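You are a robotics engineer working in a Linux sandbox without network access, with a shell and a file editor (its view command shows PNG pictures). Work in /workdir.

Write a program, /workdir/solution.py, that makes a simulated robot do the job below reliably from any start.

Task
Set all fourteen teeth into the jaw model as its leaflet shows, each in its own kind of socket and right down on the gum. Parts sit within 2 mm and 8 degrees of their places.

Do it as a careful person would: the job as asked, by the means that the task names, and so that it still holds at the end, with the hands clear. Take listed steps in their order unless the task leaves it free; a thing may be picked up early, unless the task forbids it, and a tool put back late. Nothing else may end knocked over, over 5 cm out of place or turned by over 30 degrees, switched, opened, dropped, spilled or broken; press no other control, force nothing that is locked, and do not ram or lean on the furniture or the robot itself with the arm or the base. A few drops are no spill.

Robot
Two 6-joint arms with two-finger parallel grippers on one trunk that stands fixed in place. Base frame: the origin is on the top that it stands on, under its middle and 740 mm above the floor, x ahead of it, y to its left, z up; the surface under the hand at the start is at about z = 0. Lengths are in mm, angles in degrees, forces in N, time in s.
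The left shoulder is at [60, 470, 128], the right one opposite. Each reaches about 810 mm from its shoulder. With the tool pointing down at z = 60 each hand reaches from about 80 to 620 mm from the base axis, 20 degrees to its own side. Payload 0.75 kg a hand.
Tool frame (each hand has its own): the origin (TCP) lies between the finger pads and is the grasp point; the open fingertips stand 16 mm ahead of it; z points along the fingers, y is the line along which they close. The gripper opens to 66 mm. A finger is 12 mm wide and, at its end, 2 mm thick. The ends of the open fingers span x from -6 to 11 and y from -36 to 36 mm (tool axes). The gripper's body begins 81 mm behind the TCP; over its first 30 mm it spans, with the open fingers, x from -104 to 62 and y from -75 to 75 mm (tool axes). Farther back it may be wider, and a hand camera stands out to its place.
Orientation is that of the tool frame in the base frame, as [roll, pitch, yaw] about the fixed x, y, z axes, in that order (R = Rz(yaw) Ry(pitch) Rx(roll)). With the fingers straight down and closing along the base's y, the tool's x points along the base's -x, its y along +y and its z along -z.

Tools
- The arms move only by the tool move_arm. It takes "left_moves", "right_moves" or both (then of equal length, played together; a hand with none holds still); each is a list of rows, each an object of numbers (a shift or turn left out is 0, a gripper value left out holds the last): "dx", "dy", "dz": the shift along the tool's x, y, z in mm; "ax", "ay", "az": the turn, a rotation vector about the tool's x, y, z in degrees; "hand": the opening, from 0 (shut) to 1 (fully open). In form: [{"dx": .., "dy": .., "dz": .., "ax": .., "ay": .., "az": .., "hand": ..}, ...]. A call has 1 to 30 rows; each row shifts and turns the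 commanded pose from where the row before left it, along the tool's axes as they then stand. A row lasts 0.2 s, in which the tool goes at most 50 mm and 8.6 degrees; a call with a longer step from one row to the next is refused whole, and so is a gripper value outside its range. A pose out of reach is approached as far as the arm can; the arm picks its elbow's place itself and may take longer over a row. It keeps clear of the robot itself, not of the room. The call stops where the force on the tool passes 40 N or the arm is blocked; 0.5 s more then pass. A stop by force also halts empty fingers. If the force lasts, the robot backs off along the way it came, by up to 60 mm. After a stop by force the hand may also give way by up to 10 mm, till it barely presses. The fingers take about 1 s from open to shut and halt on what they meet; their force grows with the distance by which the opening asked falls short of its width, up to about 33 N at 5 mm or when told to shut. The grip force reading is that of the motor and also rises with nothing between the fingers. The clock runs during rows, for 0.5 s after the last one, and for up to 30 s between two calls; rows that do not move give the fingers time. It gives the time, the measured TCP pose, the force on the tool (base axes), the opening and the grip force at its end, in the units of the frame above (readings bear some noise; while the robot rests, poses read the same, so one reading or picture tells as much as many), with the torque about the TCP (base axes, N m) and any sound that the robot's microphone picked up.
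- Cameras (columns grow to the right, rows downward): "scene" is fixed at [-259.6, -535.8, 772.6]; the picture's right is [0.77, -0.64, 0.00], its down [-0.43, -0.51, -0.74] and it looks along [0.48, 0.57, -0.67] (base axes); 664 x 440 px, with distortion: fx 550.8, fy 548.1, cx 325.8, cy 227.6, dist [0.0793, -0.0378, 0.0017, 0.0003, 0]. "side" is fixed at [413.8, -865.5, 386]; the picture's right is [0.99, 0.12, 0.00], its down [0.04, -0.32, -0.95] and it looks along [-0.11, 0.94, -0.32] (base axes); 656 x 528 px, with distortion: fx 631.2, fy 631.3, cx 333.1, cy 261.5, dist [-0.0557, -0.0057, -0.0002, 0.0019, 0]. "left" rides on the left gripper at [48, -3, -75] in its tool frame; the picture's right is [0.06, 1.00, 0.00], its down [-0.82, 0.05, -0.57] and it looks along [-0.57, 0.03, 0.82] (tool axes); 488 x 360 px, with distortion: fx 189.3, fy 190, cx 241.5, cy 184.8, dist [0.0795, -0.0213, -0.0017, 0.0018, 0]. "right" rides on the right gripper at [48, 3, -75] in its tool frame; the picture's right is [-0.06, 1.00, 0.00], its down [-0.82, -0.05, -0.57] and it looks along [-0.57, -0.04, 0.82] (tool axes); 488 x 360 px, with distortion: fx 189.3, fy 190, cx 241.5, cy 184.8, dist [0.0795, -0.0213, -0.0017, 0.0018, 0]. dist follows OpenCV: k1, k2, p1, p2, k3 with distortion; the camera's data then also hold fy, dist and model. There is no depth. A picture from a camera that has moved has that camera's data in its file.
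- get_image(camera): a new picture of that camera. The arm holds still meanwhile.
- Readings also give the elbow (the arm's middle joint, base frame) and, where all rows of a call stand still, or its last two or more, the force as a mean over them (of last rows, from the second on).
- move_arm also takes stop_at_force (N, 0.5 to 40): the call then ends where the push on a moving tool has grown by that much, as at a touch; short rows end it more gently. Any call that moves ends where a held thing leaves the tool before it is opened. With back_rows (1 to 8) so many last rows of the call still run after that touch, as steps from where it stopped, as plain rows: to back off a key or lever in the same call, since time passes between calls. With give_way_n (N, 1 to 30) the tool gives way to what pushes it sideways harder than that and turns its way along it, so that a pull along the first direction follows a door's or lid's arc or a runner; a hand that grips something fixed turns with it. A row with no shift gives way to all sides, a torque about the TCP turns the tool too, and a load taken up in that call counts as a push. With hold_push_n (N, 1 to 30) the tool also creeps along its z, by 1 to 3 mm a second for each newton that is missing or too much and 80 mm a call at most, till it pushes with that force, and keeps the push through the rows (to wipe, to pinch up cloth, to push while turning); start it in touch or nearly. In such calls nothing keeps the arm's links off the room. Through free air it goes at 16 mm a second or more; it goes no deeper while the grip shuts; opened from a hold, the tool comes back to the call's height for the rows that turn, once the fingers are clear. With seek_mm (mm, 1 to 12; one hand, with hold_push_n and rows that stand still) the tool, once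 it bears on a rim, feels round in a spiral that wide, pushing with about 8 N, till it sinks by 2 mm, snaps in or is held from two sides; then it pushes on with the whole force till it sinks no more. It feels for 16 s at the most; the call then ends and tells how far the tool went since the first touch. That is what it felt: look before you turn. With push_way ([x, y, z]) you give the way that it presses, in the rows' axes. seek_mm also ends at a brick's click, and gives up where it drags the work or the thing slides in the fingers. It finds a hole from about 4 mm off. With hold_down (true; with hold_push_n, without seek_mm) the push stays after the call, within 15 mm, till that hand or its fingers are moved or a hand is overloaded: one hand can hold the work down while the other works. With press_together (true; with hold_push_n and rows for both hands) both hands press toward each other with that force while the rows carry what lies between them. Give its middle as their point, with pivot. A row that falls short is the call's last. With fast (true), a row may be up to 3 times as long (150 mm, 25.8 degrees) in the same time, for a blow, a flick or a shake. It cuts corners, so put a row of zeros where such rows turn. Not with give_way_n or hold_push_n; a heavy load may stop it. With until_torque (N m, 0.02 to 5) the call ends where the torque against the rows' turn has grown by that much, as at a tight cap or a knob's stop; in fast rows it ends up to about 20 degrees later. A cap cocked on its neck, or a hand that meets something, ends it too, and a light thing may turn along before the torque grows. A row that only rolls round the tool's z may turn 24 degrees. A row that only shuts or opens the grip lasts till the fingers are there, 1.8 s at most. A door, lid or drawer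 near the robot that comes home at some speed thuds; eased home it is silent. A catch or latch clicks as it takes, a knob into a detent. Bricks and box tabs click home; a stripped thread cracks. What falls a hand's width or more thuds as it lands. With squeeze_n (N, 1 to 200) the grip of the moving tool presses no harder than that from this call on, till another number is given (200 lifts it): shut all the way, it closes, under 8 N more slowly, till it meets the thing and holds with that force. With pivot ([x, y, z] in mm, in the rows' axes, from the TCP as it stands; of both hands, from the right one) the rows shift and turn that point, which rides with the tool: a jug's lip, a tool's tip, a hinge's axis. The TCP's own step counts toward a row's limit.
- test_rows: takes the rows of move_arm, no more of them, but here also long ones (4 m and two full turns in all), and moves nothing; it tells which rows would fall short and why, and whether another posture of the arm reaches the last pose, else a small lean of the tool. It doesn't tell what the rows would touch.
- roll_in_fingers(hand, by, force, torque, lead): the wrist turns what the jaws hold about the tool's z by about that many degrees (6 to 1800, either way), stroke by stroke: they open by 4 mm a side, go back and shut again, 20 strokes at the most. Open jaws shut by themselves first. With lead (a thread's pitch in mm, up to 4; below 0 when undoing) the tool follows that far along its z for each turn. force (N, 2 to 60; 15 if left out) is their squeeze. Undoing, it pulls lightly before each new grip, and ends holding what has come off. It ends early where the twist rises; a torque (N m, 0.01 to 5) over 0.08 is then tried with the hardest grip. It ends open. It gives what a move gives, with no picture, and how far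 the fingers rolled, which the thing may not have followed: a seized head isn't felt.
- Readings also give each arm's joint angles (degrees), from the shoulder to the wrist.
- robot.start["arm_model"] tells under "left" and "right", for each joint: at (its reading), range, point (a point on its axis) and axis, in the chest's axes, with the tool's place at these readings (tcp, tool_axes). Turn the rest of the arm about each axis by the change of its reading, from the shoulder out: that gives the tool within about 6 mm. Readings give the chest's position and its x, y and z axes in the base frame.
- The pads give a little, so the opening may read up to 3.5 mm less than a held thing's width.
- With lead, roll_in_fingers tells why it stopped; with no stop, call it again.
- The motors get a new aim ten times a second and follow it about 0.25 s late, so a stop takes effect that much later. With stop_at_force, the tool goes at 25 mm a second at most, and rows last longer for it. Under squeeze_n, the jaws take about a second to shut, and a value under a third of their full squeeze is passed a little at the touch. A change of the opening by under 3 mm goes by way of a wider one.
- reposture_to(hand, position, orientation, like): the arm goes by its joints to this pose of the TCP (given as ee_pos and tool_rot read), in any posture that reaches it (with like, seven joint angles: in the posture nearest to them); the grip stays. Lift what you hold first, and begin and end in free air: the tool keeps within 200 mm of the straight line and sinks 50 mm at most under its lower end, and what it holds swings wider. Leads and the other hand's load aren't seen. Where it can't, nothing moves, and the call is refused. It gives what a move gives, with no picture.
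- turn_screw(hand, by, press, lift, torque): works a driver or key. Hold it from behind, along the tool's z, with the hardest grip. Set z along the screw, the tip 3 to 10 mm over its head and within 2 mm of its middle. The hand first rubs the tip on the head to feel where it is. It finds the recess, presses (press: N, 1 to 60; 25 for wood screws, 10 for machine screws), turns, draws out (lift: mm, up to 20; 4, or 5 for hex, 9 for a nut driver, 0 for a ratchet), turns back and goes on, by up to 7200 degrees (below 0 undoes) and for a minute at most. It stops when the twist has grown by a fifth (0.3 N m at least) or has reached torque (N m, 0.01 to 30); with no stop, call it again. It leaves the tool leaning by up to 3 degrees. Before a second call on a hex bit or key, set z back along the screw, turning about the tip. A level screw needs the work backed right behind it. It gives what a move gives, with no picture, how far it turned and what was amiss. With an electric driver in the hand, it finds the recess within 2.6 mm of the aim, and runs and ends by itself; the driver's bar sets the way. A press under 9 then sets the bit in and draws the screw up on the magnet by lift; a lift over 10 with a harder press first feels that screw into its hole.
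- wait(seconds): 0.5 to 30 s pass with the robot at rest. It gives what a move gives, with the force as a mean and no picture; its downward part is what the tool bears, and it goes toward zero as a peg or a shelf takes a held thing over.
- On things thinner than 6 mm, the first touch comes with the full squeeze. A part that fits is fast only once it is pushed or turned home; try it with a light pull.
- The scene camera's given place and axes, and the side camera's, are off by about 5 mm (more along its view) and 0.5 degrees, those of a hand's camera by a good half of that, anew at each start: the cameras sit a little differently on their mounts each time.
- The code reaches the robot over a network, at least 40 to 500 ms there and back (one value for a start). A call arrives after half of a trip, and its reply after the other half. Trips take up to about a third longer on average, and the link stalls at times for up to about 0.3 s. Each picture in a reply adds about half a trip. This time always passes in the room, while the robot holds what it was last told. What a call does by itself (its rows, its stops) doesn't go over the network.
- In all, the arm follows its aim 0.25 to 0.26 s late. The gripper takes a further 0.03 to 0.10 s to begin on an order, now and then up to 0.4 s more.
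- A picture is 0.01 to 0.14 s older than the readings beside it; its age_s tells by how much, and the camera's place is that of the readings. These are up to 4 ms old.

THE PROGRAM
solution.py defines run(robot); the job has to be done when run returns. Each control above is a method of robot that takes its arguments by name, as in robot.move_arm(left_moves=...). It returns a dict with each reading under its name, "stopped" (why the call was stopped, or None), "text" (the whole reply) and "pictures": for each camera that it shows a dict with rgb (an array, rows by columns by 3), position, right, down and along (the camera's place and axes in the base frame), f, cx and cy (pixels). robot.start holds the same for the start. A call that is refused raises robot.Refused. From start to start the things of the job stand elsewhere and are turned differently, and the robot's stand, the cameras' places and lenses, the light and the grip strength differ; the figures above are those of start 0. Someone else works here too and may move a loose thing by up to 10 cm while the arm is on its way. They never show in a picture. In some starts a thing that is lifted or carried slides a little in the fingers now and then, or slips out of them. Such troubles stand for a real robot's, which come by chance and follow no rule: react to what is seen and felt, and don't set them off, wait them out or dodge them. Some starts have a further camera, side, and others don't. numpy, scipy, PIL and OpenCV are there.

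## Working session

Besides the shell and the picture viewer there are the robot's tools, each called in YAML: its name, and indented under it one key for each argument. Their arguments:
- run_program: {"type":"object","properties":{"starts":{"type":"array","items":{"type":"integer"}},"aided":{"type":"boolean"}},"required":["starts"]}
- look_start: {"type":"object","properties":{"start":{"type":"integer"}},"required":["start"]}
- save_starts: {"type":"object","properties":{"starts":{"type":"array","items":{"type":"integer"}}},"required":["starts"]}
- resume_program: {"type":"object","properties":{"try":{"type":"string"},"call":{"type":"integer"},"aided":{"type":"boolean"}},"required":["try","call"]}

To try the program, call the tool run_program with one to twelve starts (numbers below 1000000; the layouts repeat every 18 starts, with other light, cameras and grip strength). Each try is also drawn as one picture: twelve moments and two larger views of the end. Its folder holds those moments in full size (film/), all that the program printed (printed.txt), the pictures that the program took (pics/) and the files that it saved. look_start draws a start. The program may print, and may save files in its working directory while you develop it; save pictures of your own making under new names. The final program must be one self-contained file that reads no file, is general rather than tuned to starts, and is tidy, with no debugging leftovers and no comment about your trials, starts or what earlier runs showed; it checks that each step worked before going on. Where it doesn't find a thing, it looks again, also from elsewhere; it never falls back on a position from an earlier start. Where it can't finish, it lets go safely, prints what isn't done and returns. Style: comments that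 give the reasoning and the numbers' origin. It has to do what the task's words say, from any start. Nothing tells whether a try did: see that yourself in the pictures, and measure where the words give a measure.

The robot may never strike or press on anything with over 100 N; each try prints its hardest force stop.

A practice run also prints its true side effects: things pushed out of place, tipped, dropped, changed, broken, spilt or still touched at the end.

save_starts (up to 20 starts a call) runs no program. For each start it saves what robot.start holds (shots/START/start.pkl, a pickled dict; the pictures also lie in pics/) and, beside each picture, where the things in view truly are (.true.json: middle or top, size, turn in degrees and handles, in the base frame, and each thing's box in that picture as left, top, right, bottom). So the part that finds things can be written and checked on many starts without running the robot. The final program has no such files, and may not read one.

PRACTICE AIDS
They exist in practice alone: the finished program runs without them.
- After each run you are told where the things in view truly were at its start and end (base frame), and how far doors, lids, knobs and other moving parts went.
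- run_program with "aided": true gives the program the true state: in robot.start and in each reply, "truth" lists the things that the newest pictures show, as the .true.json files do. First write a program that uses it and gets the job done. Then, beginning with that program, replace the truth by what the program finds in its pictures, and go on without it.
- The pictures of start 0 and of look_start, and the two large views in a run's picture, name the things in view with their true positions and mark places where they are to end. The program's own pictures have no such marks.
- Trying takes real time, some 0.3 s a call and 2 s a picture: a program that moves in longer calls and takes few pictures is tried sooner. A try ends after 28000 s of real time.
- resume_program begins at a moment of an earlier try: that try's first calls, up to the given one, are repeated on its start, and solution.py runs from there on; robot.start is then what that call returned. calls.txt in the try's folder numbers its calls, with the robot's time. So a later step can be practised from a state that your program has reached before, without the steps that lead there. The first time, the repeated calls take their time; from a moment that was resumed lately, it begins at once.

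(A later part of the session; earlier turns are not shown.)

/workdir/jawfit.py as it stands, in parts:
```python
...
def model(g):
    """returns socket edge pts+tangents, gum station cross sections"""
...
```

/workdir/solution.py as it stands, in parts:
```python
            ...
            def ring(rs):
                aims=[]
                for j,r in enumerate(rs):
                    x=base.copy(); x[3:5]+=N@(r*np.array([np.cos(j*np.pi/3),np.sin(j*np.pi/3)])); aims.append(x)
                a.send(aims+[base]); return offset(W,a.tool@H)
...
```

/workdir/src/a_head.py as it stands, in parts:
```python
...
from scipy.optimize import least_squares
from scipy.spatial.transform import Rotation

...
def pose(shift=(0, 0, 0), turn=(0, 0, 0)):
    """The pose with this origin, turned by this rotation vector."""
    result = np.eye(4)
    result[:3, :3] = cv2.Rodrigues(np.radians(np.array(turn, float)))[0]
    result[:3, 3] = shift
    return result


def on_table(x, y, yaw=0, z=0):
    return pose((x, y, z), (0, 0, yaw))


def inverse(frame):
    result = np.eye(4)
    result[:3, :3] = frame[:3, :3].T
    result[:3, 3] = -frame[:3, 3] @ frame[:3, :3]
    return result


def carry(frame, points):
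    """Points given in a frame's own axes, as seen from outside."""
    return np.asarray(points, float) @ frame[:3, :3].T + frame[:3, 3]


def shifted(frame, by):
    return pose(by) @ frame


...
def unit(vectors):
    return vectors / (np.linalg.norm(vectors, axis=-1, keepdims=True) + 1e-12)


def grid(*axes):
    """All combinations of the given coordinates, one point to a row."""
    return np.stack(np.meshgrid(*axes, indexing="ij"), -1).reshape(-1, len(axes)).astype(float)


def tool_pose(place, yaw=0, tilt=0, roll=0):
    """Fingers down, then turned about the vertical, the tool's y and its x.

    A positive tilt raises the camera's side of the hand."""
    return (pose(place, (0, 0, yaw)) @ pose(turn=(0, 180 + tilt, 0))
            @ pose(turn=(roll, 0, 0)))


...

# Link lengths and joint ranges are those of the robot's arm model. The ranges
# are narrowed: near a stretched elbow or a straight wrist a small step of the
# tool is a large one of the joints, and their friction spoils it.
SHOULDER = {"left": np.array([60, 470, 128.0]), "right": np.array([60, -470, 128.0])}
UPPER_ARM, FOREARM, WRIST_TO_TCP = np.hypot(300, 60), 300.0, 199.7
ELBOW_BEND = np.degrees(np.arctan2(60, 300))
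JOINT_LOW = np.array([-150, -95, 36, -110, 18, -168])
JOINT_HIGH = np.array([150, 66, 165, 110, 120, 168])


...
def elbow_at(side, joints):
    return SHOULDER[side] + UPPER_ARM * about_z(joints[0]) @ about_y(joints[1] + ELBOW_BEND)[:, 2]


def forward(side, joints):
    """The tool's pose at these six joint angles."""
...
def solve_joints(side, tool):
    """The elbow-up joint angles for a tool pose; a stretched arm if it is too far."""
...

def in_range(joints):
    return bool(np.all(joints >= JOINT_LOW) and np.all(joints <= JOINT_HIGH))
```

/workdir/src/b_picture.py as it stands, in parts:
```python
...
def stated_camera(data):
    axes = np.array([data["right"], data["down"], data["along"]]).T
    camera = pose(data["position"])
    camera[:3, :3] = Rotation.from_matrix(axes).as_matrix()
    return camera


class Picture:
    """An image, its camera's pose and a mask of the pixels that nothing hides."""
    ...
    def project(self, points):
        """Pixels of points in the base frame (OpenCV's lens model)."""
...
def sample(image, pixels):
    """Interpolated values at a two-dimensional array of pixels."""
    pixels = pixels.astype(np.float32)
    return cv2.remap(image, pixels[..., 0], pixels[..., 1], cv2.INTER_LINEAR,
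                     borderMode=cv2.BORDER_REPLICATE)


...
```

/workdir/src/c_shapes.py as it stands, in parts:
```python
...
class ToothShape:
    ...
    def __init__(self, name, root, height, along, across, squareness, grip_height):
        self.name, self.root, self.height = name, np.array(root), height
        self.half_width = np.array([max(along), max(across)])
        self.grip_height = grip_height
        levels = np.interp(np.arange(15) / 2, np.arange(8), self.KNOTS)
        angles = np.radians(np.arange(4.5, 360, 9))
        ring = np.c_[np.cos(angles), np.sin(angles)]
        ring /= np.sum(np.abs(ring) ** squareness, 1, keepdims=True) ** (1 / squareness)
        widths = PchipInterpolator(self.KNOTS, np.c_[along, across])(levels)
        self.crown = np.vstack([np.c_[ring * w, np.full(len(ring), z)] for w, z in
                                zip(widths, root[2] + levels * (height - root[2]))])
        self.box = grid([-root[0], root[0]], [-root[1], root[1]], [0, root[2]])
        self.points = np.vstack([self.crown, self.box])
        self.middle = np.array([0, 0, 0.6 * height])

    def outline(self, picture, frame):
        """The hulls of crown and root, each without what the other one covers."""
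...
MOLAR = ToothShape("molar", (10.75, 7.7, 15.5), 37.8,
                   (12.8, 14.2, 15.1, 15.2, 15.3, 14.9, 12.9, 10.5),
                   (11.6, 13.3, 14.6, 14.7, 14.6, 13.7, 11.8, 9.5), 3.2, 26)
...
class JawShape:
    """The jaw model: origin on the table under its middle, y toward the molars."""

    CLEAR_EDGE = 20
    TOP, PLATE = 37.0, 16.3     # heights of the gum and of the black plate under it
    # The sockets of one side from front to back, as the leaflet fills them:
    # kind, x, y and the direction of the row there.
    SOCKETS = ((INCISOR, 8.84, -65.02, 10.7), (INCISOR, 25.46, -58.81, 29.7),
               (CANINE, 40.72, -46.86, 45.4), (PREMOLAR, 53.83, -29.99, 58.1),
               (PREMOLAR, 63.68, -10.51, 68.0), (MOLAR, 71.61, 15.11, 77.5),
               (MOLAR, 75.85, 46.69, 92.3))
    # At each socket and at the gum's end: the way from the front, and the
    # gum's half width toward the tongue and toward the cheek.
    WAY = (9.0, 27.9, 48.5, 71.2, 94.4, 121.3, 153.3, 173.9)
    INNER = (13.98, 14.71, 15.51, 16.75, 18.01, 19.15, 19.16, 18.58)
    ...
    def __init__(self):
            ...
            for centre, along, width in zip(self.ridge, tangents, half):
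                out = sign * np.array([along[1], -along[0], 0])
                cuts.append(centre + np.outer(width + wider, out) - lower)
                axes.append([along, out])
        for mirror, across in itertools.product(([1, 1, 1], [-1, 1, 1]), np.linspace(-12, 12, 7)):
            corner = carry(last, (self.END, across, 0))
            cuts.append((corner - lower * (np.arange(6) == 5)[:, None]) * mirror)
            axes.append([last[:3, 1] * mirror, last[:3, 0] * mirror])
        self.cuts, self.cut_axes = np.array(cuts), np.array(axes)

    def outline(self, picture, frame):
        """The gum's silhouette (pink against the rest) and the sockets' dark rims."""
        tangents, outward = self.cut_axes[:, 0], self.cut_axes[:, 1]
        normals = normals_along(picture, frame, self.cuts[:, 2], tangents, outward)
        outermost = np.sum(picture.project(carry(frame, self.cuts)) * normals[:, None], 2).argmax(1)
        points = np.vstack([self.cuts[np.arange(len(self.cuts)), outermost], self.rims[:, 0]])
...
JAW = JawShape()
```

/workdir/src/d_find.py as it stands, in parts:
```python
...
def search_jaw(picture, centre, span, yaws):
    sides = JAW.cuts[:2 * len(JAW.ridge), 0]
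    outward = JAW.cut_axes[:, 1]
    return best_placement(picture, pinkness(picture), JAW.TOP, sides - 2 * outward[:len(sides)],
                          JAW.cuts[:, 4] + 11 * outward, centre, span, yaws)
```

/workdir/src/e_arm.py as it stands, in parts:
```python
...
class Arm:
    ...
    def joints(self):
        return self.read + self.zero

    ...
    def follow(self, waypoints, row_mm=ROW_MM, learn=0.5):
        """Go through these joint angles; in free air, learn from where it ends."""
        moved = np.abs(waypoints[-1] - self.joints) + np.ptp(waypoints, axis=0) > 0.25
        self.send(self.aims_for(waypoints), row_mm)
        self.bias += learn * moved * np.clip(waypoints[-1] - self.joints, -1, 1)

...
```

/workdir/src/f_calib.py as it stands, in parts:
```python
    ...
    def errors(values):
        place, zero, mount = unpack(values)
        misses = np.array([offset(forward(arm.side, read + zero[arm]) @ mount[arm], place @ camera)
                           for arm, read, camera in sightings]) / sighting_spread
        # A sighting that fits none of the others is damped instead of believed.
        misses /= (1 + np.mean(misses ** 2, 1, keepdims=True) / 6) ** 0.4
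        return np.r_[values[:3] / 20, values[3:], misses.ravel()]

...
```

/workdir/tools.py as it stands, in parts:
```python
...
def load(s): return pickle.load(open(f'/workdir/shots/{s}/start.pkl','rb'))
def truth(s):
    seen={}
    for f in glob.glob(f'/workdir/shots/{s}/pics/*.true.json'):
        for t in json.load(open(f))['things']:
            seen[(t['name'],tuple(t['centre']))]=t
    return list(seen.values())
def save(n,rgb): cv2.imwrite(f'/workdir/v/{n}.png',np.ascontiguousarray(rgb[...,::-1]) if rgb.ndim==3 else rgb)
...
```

View /workdir/v/a.png

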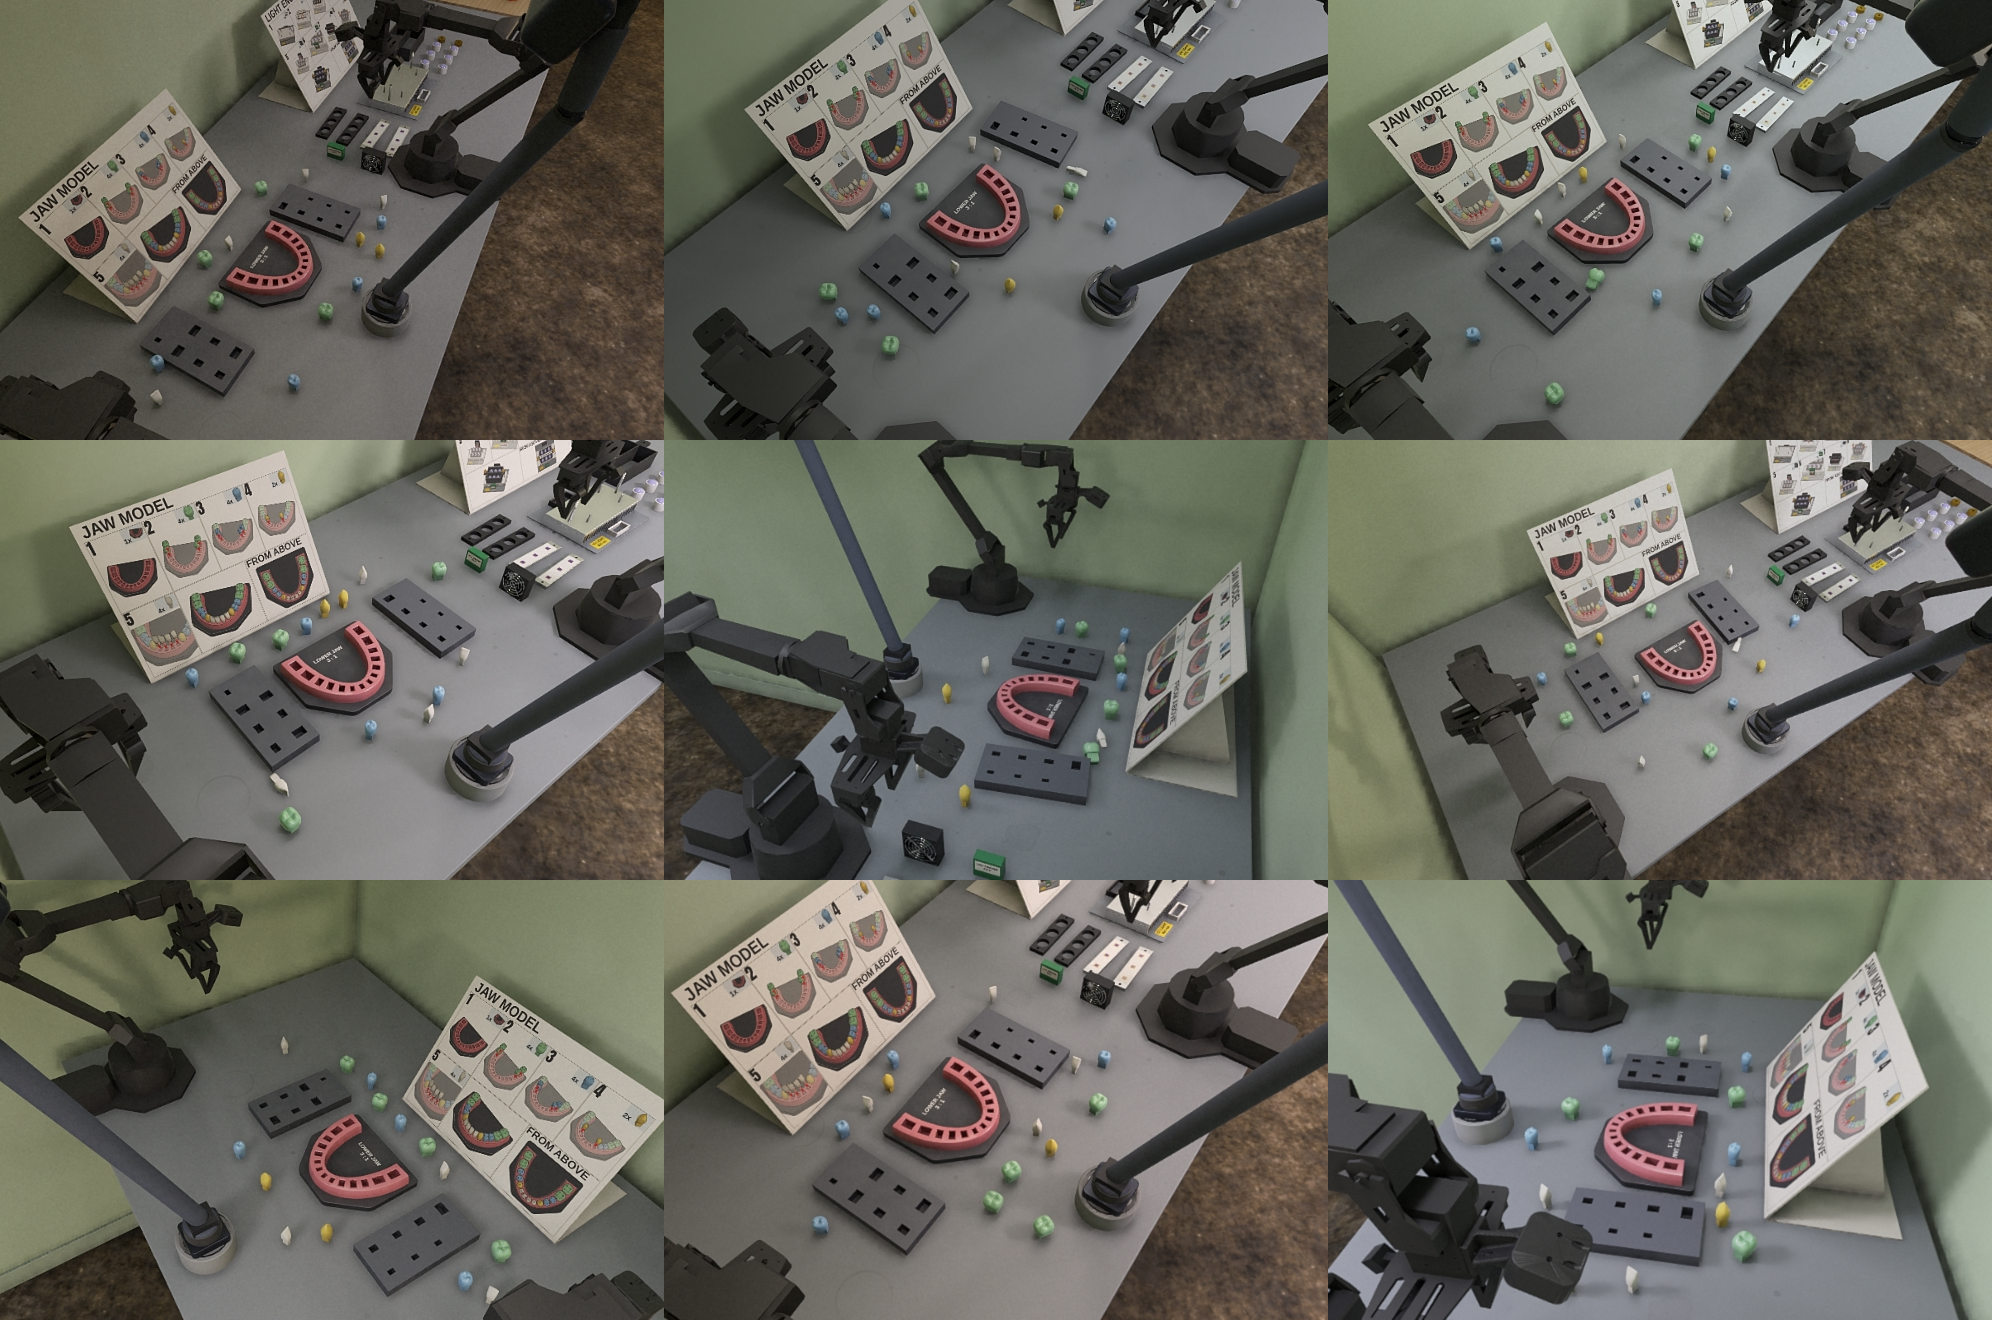

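```bash
cd /workdir; python3 - <<'E'
from tools import *
s=load(0)
for j in s['arm_model']['left']['joints'] if isinstance(s['arm_model']['left'],dict) and 'joints' in s['arm_model']['left'] else [s['arm_model']['left']]: print(j)
print([k for k in s])
print(s['truth'][:3] if 'truth' in s else truth(0)[:3])
for k in range(18):
    T=[t for t in truth(k) if t['name'].endswith('tooth')]
    P=np.array([t['centre'] for t in T])
    d=np.minimum(np.hypot(P[:,0]-60,P[:,1]-470),np.hypot(P[:,0]-60,P[:,1]+470)); r=np.hypot(P[:,0],P[:,1])
    print(k,len(T),'min sh',d.min().round(),'max sh',d.max().round(),'pole',r.min().round(),'ymin',P[P[:,1].argmin()],'xmax',P[P[:,0].argmax()],'xmin',P[P[:,0].argmin()])
E
```

```text
{'at': [36.88, -7.19, 0.0, 81.18, 0.0, 106.84, 36.75], 'range': [[-175.0, 175.0], [-104.0, 70.0], [0.0, 0.0], [2.0, 178.0], [-175.0, 175.0], [-105.0, 126.0], [-175.0, 175.0]], 'point': [[60.0, 470.0, -48.0], [60.0, 470.0, 0.0], [60.0, 470.0, 0.0], [77.2, 457.1, 305.1], [231.0, 341.7, 360.3], [307.9, 284.0, 387.9], [306.7, 284.9, 283.1]], 'axis': [[0.0, 0.0, -1.0], [0.6002, 0.7999, 0.0], [0.0, 0.0, 0.0], [0.6002, 0.7999, 0.0], [-0.7688, 0.5769, -0.2758], [0.6002, 0.7999, 0.0], [0.0117, -0.0087, 0.9999]], 'slides': [False, False, False, False, False, False, False], 'tcp': [305.6, 285.7, 188.2], 'tool_axes': [[-0.9999, 0.0015, 0.0109], [0.0016, 1.0, 0.0087], [-0.0109, 0.0087, -0.9999]]}
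['stopped', 'text', 'time_s', 'left_ee_pos', 'left_tool_rot', 'left_force', 'left_torque', 'left_width', 'left_gripper_force', 'left_joint angles', 'left_elbow', 'right_ee_pos', 'right_tool_rot', 'right_force', 'right_torque', 'right_width', 'right_gripper_force', 'right_joint angles', 'right_elbow', 'chest position', 'chest axes', 'pictures', 'arm_model']
[{'name': 'jaw model base', 'centre': [352.0, -56.0, 19.0], 'size': [208.0, 180.0, 37.0], 'yaw': -2.0, 'tilt': 0, 'foot_top_z': [0.0, 37.0], 'box': [-12, -3, 110, 144]}, {'name': 'incisor tooth', 'centre': [275.0, -385.0, 23.0], 'size': [16.0, 17.0, 45.0], 'yaw': -174.0, 'tilt': 0, 'foot_top_z': [0.0, 45.0]}, {'name': 'incisor tooth', 'centre': [183.0, -78.0, 23.0], 'size': [16.0, 17.0, 45.0], 'yaw': 70.0, 'tilt': 0, 'foot_top_z': [0.0, 45.0]}]
0 14 min sh 217.0 max sh 550.0 pole 109.0 ymin [ 275. -385.   23.] xmax [476. 218.  21.] xmin [88. 68. 21.]
1 14 min sh 188.0 max sh 582.0 pole 124.0 ymin [ 381. -310.   21.] xmax [ 473. -169.   23.] xmin [117. 291.  21.]
2 14 min sh 237.0 max sh 564.0 pole 158.0 ymin [ 221. -211.    8.] xmax [462. 133.  21.] xmin [  86. -132.   21.]
3 14 min sh 150.0 max sh 597.0 pole 134.0 ymin [ 311. -303.   21.] xmax [446.  14.  23.] xmin [107.  80.  21.]
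4 14 min sh 246.0 max sh 591.0 pole 112.0 ymin [ 246. -303.   25.] xmax [ 468. -211.   21.] xmin [104. -41.  21.]
5 14 min sh 317.0 max sh 583.0 pole 136.0 ymin [ 345. -332.   23.] xmax [471. 172.  21.] xmin [119. -66.  23.]
6 14 min sh 247.0 max sh 616.0 pole 124.0 ymin [ 301. -320.   23.] xmax [485.  24.  23.] xmin [124.  -6.  21.]
7 14 min sh 235.0 max sh 609.0 pole 108.0 ymin [ 256. -241.   21.] xmax [478.  27.  23.] xmin [ 89. 227.  21.]
8 14 min sh 244.0 max sh 575.0 pole 148.0 ymin [ 241. -306.   23.] xmax [483. 328.  21.] xmin [  59. -136.   25.]
9 14 min sh 181.0 max sh 599.0 pole 155.0 ymin [ 265. -328.   25.] xmax [ 462. -275.   23.] xmin [ 109. -187.   21.]
10 14 min sh 247.0 max sh 589.0 pole 125.0 ymin [ 268. -285.   25.] xmax [467. 148.  21.] xmin [ 102. -200.   21.]
11 14 min sh 196.0 max sh 597.0 pole 118.0 ymin [ 232. -307.   21.] xmax [582. 240.  21.] xmin [ 67. 127.  21.]
12 14 min sh 194.0 max sh 596.0 pole 96.0 ymin [ 200. -280.   21.] xmax [455. 267.  21.] xmin [ 29. 137.  21.]
13 14 min sh 231.0 max sh 610.0 pole 119.0 ymin [ 418. -274.   23.] xmax [474. -22.  21.] xmin [ 57. 105.  21.]
14 14 min sh 172.0 max sh 598.0 pole 279.0 ymin [ 341. -254.   21.] xmax [507. 291.  21.] xmin [ 192. -202.   23.]
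15 14 min sh 187.0 max sh 628.0 pole 118.0 ymin [ 376. -302.   23.] xmax [ 513. -230.   21.] xmin [ 89. 285.  21.]
16 14 min sh 272.0 max sh 587.0 pole 108.0 ymin [ 452. -310.   25.] xmax [ 474. -242.   21.] xmin [  87. -164.   23.]
17 14 min sh 196.0 max sh 568.0 pole 86.0 ymin [ 335. -283.   23.] xmax [ 414. -193.   21.] xmin [  69. -137.   25.]
```

```bash
cd /workdir; python3 - <<'E'
import re
s=open('src/a_head.py').read()
s=s.replace("from scipy.spatial.transform import Rotation","from scipy.spatial import ConvexHull, cKDTree\nfrom scipy.spatial.transform import Rotation")
s=s.replace('''# Link lengths and joint ranges are those of the robot's arm model. The ranges
# are narrowed: near a stretched elbow or a straight wrist a small step of the
# tool is a large one of the joints, and their friction spoils it.
''','''# Link lengths and joint ranges are those of the robot's arm model, less some
# room for the joints' zero errors. For fine work the ranges are narrower: near
# a stretched elbow or a straight wrist a small step of the tool is a large one
# of the joints, and their friction spoils it.
''')
s=s.replace('''JOINT_LOW = np.array([-150, -95, 36, -110, 18, -168])
JOINT_HIGH = np.array([150, 66, 165, 110, 120, 168])
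''','''TRAVEL_RANGE = np.array([[-160, -98, 24, -125, 12, -169], [160, 66, 170, 125, 121, 169]])
WORK_RANGE = np.array([[-150, -95, 36, -110, 18, -164], [150, 63, 165, 110, 118, 164]])
''')
s=s.replace('''def in_range(joints):
    return bool(np.all(joints >= JOINT_LOW) and np.all(joints <= JOINT_HIGH))
''','''def within(limits, joints):
    return bool(np.all(joints >= limits[0]) and np.all(joints <= limits[1]))
''')
open('src/a_head.py','w').write(s)
E
cat > src/g_room.py <<'E'
# ----------------------------------------------------------- keeping clear

# The hand as convex parts in the tool frame, for y >= 0. A finger's y counts
# from its gripping face. The rail and the housing with the camera follow.
FINGER_PARTS = [np.vstack([grid([-3, 8.5], [0, 2], [16]), grid([-11, 13.6], [0, 13.2], [-10])]),
                np.vstack([grid([-11, 13.6], [0, 13.2], [-10]), grid([-27, 29], [0, 38], [-45, -72])])]
BODY_PARTS = [grid([-27, 31], [-76, 76], [-70, -111]),
              np.vstack([grid([-104, 64], [-28, 28], [-92, -140]), grid([-25, 64], [-28, 28], [-68])])]
FINGER_PLANES, BODY_PLANES = ([np.unique(ConvexHull(part).equations.round(6), axis=0) for part in parts]
                              for parts in (FINGER_PARTS, BODY_PARTS))
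LINK_RADIUS = 45        # of the wrist and the forearm
# Travel keeps this high: a canine in the jaw reaches 68, and an arm sags by up to 12.
TRAVEL_HEIGHT = 80


def hand_corners(opening):
    fingers = np.vstack(FINGER_PARTS) + [0, opening / 2, 0]
    return np.vstack([fingers, fingers * [1, -1, 1], *BODY_PARTS])


def distance_to_line(points, start, end):
    part = np.clip((points - start) @ (end - start) / np.sum((end - start) ** 2), 0, 1)
    return np.linalg.norm(points - start - part[:, None] * (end - start), axis=1)


class Room:
    """What is known to stand on the table."""

    RACK = np.array([100, 50, 22])      # half length, half width, height
    LEAFLET = 210                       # half width; it leans back from its foot
    # The post at the origin: radius and height, ring by ring.
    POST = [(48, 20), (48, 45), (42, 70), (42, 110)] + [(25, z) for z in range(130, 600, 20)]

    def __init__(self, jaw):
        self.jaw = jaw
        # Until the leaflet is found, it is taken to be as near as it could stand.
        self.leaflet = on_table(max(jaw[0, 3] + 120, 400), 0)
        self.racks = []
        self.loose = []         # teeth that still have to be set
        self.filled = set()     # numbers of the sockets that hold one

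    def seat(self, number):
        """The pose of a tooth that is right down in this socket."""
        return self.jaw @ JAW.sockets[number][1] @ pose((0, 0, -JAW.DEPTH))

    def leaflet_points(self, step=15):
        across, up = grid(np.arange(-self.LEAFLET, self.LEAFLET + 1, step), np.arange(0, 301, step)).T
        return carry(self.leaflet, np.c_[up * np.cos(np.radians(72)), across, up])

    def obstacles(self, skip=None):
        """Points on all things but one tooth, each with the distance to keep from it."""
        around = np.radians(np.arange(0, 360, 20))
        things = [(self.leaflet_points(), 12),
                  (np.array([[r * np.cos(a), r * np.sin(a), z] for r, z in self.POST for a in around]), 12),
                  (carry(self.jaw, JAW.solid), 1)]
        # A fingertip that grazes a rack's top does no harm.
        top = grid(np.linspace(-1, 1, 29), np.linspace(-1, 1, 15), [1]) * self.RACK
        things += [(carry(rack, top), -1) for rack in self.racks]
        things += [(carry(tooth.pose, tooth.kind.solid), 3) for tooth in self.loose if tooth is not skip]
        things += [(carry(self.seat(n), JAW.sockets[n][0].solid), 0.5) for n in self.filled if n != skip]
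        return Obstacles(np.vstack([points for points, _ in things]),
                         np.concatenate([np.full(len(points), margin) for points, margin in things]))


class Obstacles:
    def __init__(self, points, margins):
        self.points, self.margins = points, margins

    def gap(self, side, joints, opening):
        """The room that arm and hand have to spare; below zero they are too near."""
        tool = forward(side, joints)
        palm, wrist = carry(tool, [[0, 0, -130], [0, 0, -WRIST_TO_TCP]])
        high = self.points[:, 2] > palm[2] - 80
        gaps = [distance_to_line(self.points[high], wrist, end) - LINK_RADIUS - self.margins[high]
                for end in (palm, elbow_at(side, joints))]
        local = carry(inverse(tool), self.points)
        local[:, 1] = np.abs(local[:, 1])
        near = np.all(np.abs(local - [-20, 0, -60]) < 110, 1)
        for parts, sideways in ((BODY_PLANES, 0), (FINGER_PLANES, opening / 2)):
            points = local[near] - [0, sideways, 0]
            gaps += [(points @ planes[:, :3].T + planes[:, 3]).max(1) - self.margins[near] for planes in parts]
        return np.concatenate(gaps).min(initial=30)

    def hides(self, eye, point):
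        """Whether something stands in the line of sight."""
        return distance_to_line(self.points, eye, point + 22 * unit(eye - point)).min() < 9

    def route(self, side, start, goal, opening, corners):
        """Waypoints from start to goal on which the corners stay at travel height.

        If the straight way in joint angles is not free, it goes higher, and at
        last it draws the hand in toward the shoulder and swings round there."""
        def lowest(joints):
            return carry(forward(side, joints), corners)[:, 2].min()

        def raised(joints, by):
            tool = forward(side, joints)
            inward = unit((SHOULDER[side] - tool[:3, 3]) * [1, 1, 0])
            return solve_joints(side, shifted(tool, by * (0.4 * inward + [0, 0, 1])))

        def drawn_in(joints):
            return np.array([joints[0], -20, 118, 0, 82, joints[5]])

        # A start that is already too near or too low may be left.
        floor = min(TRAVEL_HEIGHT, lowest(start)) - 3
        least = min(0, self.gap(side, start, opening)) - 3
        ways = [[]] + [[raised(start, by), raised(goal, by)] for by in (20, 50, 100)]
        ways += [[raised(start, by), drawn_in(start), drawn_in(goal), raised(goal, by)] for by in (20, 60)]
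        for way in ways:
            stops = [start] + way + [goal]
            steps = [q for a, b in zip(stops, stops[1:])
                     for q in np.linspace(a, b, 2 + int(np.linalg.norm((b - a) * [1, 1, 1, 0.5, 0.5, 0.3]) / 2.5))]
            if (all(within(TRAVEL_RANGE, q) for q in way) and all(lowest(q) > floor for q in steps)
                    and all(self.gap(side, q, opening) > least for q in steps)):
                return stops[1:]
        return None


E
python3 - <<'E'
s=open('/workdir/src/c_shapes.py').read()
s=s.replace('''        self.middle = np.array([0, 0, 0.6 * height])
''','''        self.middle = np.array([0, 0, 0.6 * height])
        self.solid = np.vstack([self.crown.reshape(15, -1, 3)[::2, ::2].reshape(-1, 3), self.box])
''')
s=s.replace('''    TOP, PLATE = 37.0, 16.3     # heights of the gum and of the black plate under it
''','''    TOP, PLATE = 37.0, 16.3     # heights of the gum and of the black plate under it
    DEPTH = 18.0                # of the sockets
''')
s=s.replace('''        self.cuts, self.cut_axes = np.array(cuts), np.array(axes)
''','''        self.cuts, self.cut_axes = np.array(cuts), np.array(axes)
        # The plate is the gum's outline, widened by 8 mm and closed at the back.
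        self.plate = self.cuts[:, 5] + 8 * self.cut_axes[:, 1]
        floor = grid(np.arange(-100, 101, 8), np.arange(-96, 97, 8), [self.PLATE])
        self.solid = np.vstack([floor[inside_outline(self.plate, floor)], self.plate[::2],
                                self.ridge, self.cuts[::2, 2], self.cuts[::2, 4] - [0, 0, 8]])
''')
open('/workdir/src/c_shapes.py','w').write(s)
s=open('/workdir/src/a_head.py').read()
s=s.replace('''def tool_pose(''','''def inside_outline(corners, points):
    """Which points lie, seen from above, within the corners' convex hull."""
    edges = ConvexHull(corners[:, :2]).equations
    return (points[..., :2] @ edges[:, :2].T + edges[:, 2]).max(-1) < 0


def tool_pose(''')
open('/workdir/src/a_head.py','w').write(s)
E
cat > expbase.py <<'E'
import glob as _g
exec(''.join(open(n).read() for n in sorted(_g.glob('/workdir/src/*.py'))))
import pickle
np.set_printoptions(precision=2,suppress=True,linewidth=200)
E
python3 - <<'E'
import sys; sys.path.insert(0,'/workdir')
from expbase import *
import tools
L=pickle.load(open('/workdir/runs/011_start4/rec.pkl','rb'))
ps=[r['pictures'][k['camera']] for n,k,r in L if n=='get_image' and k['camera']!='scene']
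ims=[]
for d in ps[2:12]:
    p=Picture(d,stated_camera(d)); sc,g=search_jaw(p,(304,-8),40,np.arange(-110,-70,3)); f=Fit(p,JAW,g,(8,8,8,4,4,4),(14,14,10,8,5,3,2,2),pivot=shifted(g,(0,0,37)))
    if f.share<.7: continue
    im=cv2.resize(d['rgb'],None,fx=2,fy=2,interpolation=cv2.INTER_CUBIC)
    for u in p.project(carry(f.pose,JAW.solid)): cv2.circle(im,tuple((u*2+.5).round().astype(int).tolist()),1,(0,255,0),-1)
    ims.append(im)
tools.save('a',tools.grid(ims[:4],2)); print(len(JAW.solid),len(MOLAR.solid),JAW.plate.min(0),JAW.plate.max(0))
E
```

```text
901 168 [-104.87  -89.37   16.3 ] [104.87  75.75  16.3 ]
```

View /workdir/v/a.png

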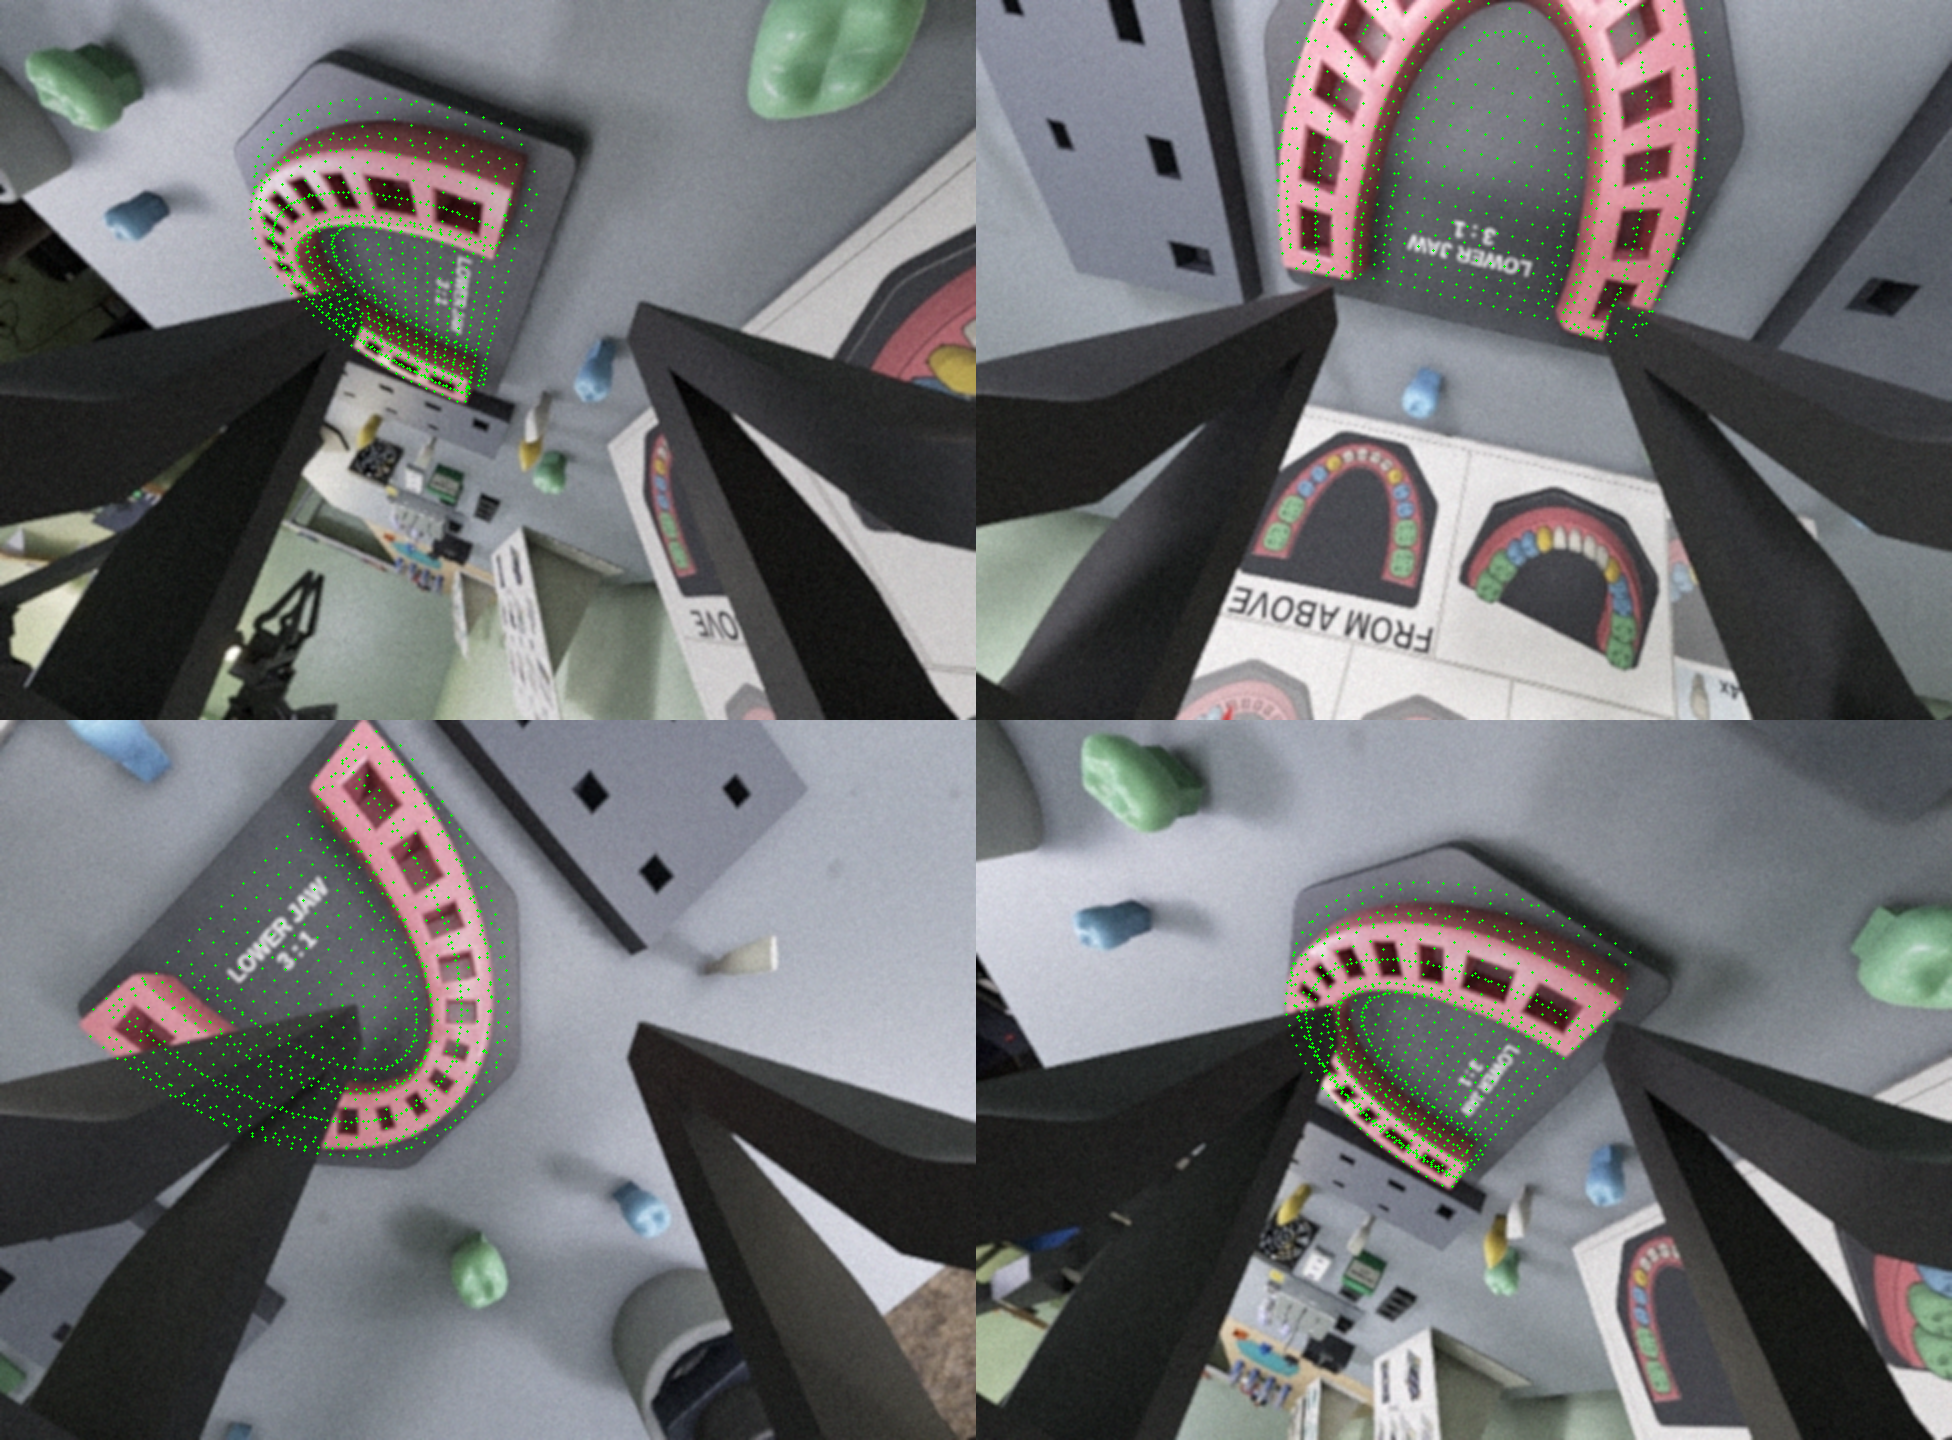

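```bash
cd /workdir; python3 - <<'E'
import sys; sys.path.insert(0,'/workdir')
from expbase import *
import tools
L=pickle.load(open('/workdir/runs/011_start4/rec.pkl','rb'))
ps=[r['pictures'][k['camera']] for n,k,r in L if n=='get_image' and k['camera']!='scene']
ims=[]
for d in ps[2:20]:
    p=Picture(d,stated_camera(d)); sc,g=search_jaw(p,(304,-8),40,np.arange(-110,-70,3)); f=Fit(p,JAW,g,(8,8,8,4,4,4),(14,14,10,8,5,3,2,2),pivot=shifted(g,(0,0,37)))
    if f.share<.7: continue
    ax=np.arange(-120,120,.25); P=grid(ax,ax,[16.3]).reshape(len(ax),len(ax),3).transpose(1,0,2)
    ims.append(sample(p.rgb,p.project(carry(f.pose,P))))
im=np.median(ims,0).clip(0,255).astype(np.uint8); print(len(ims))
for v in range(-120,120,20):
    k=int((v+120)*4); im[k,::6]=255; im[::6,k]=255; cv2.putText(im,str(v),(k,12),0,.4,(255,255,0)); cv2.putText(im,str(v),(0,k),0,.4,(255,255,0))
tools.save('a',im)
E
```

```text
15
```

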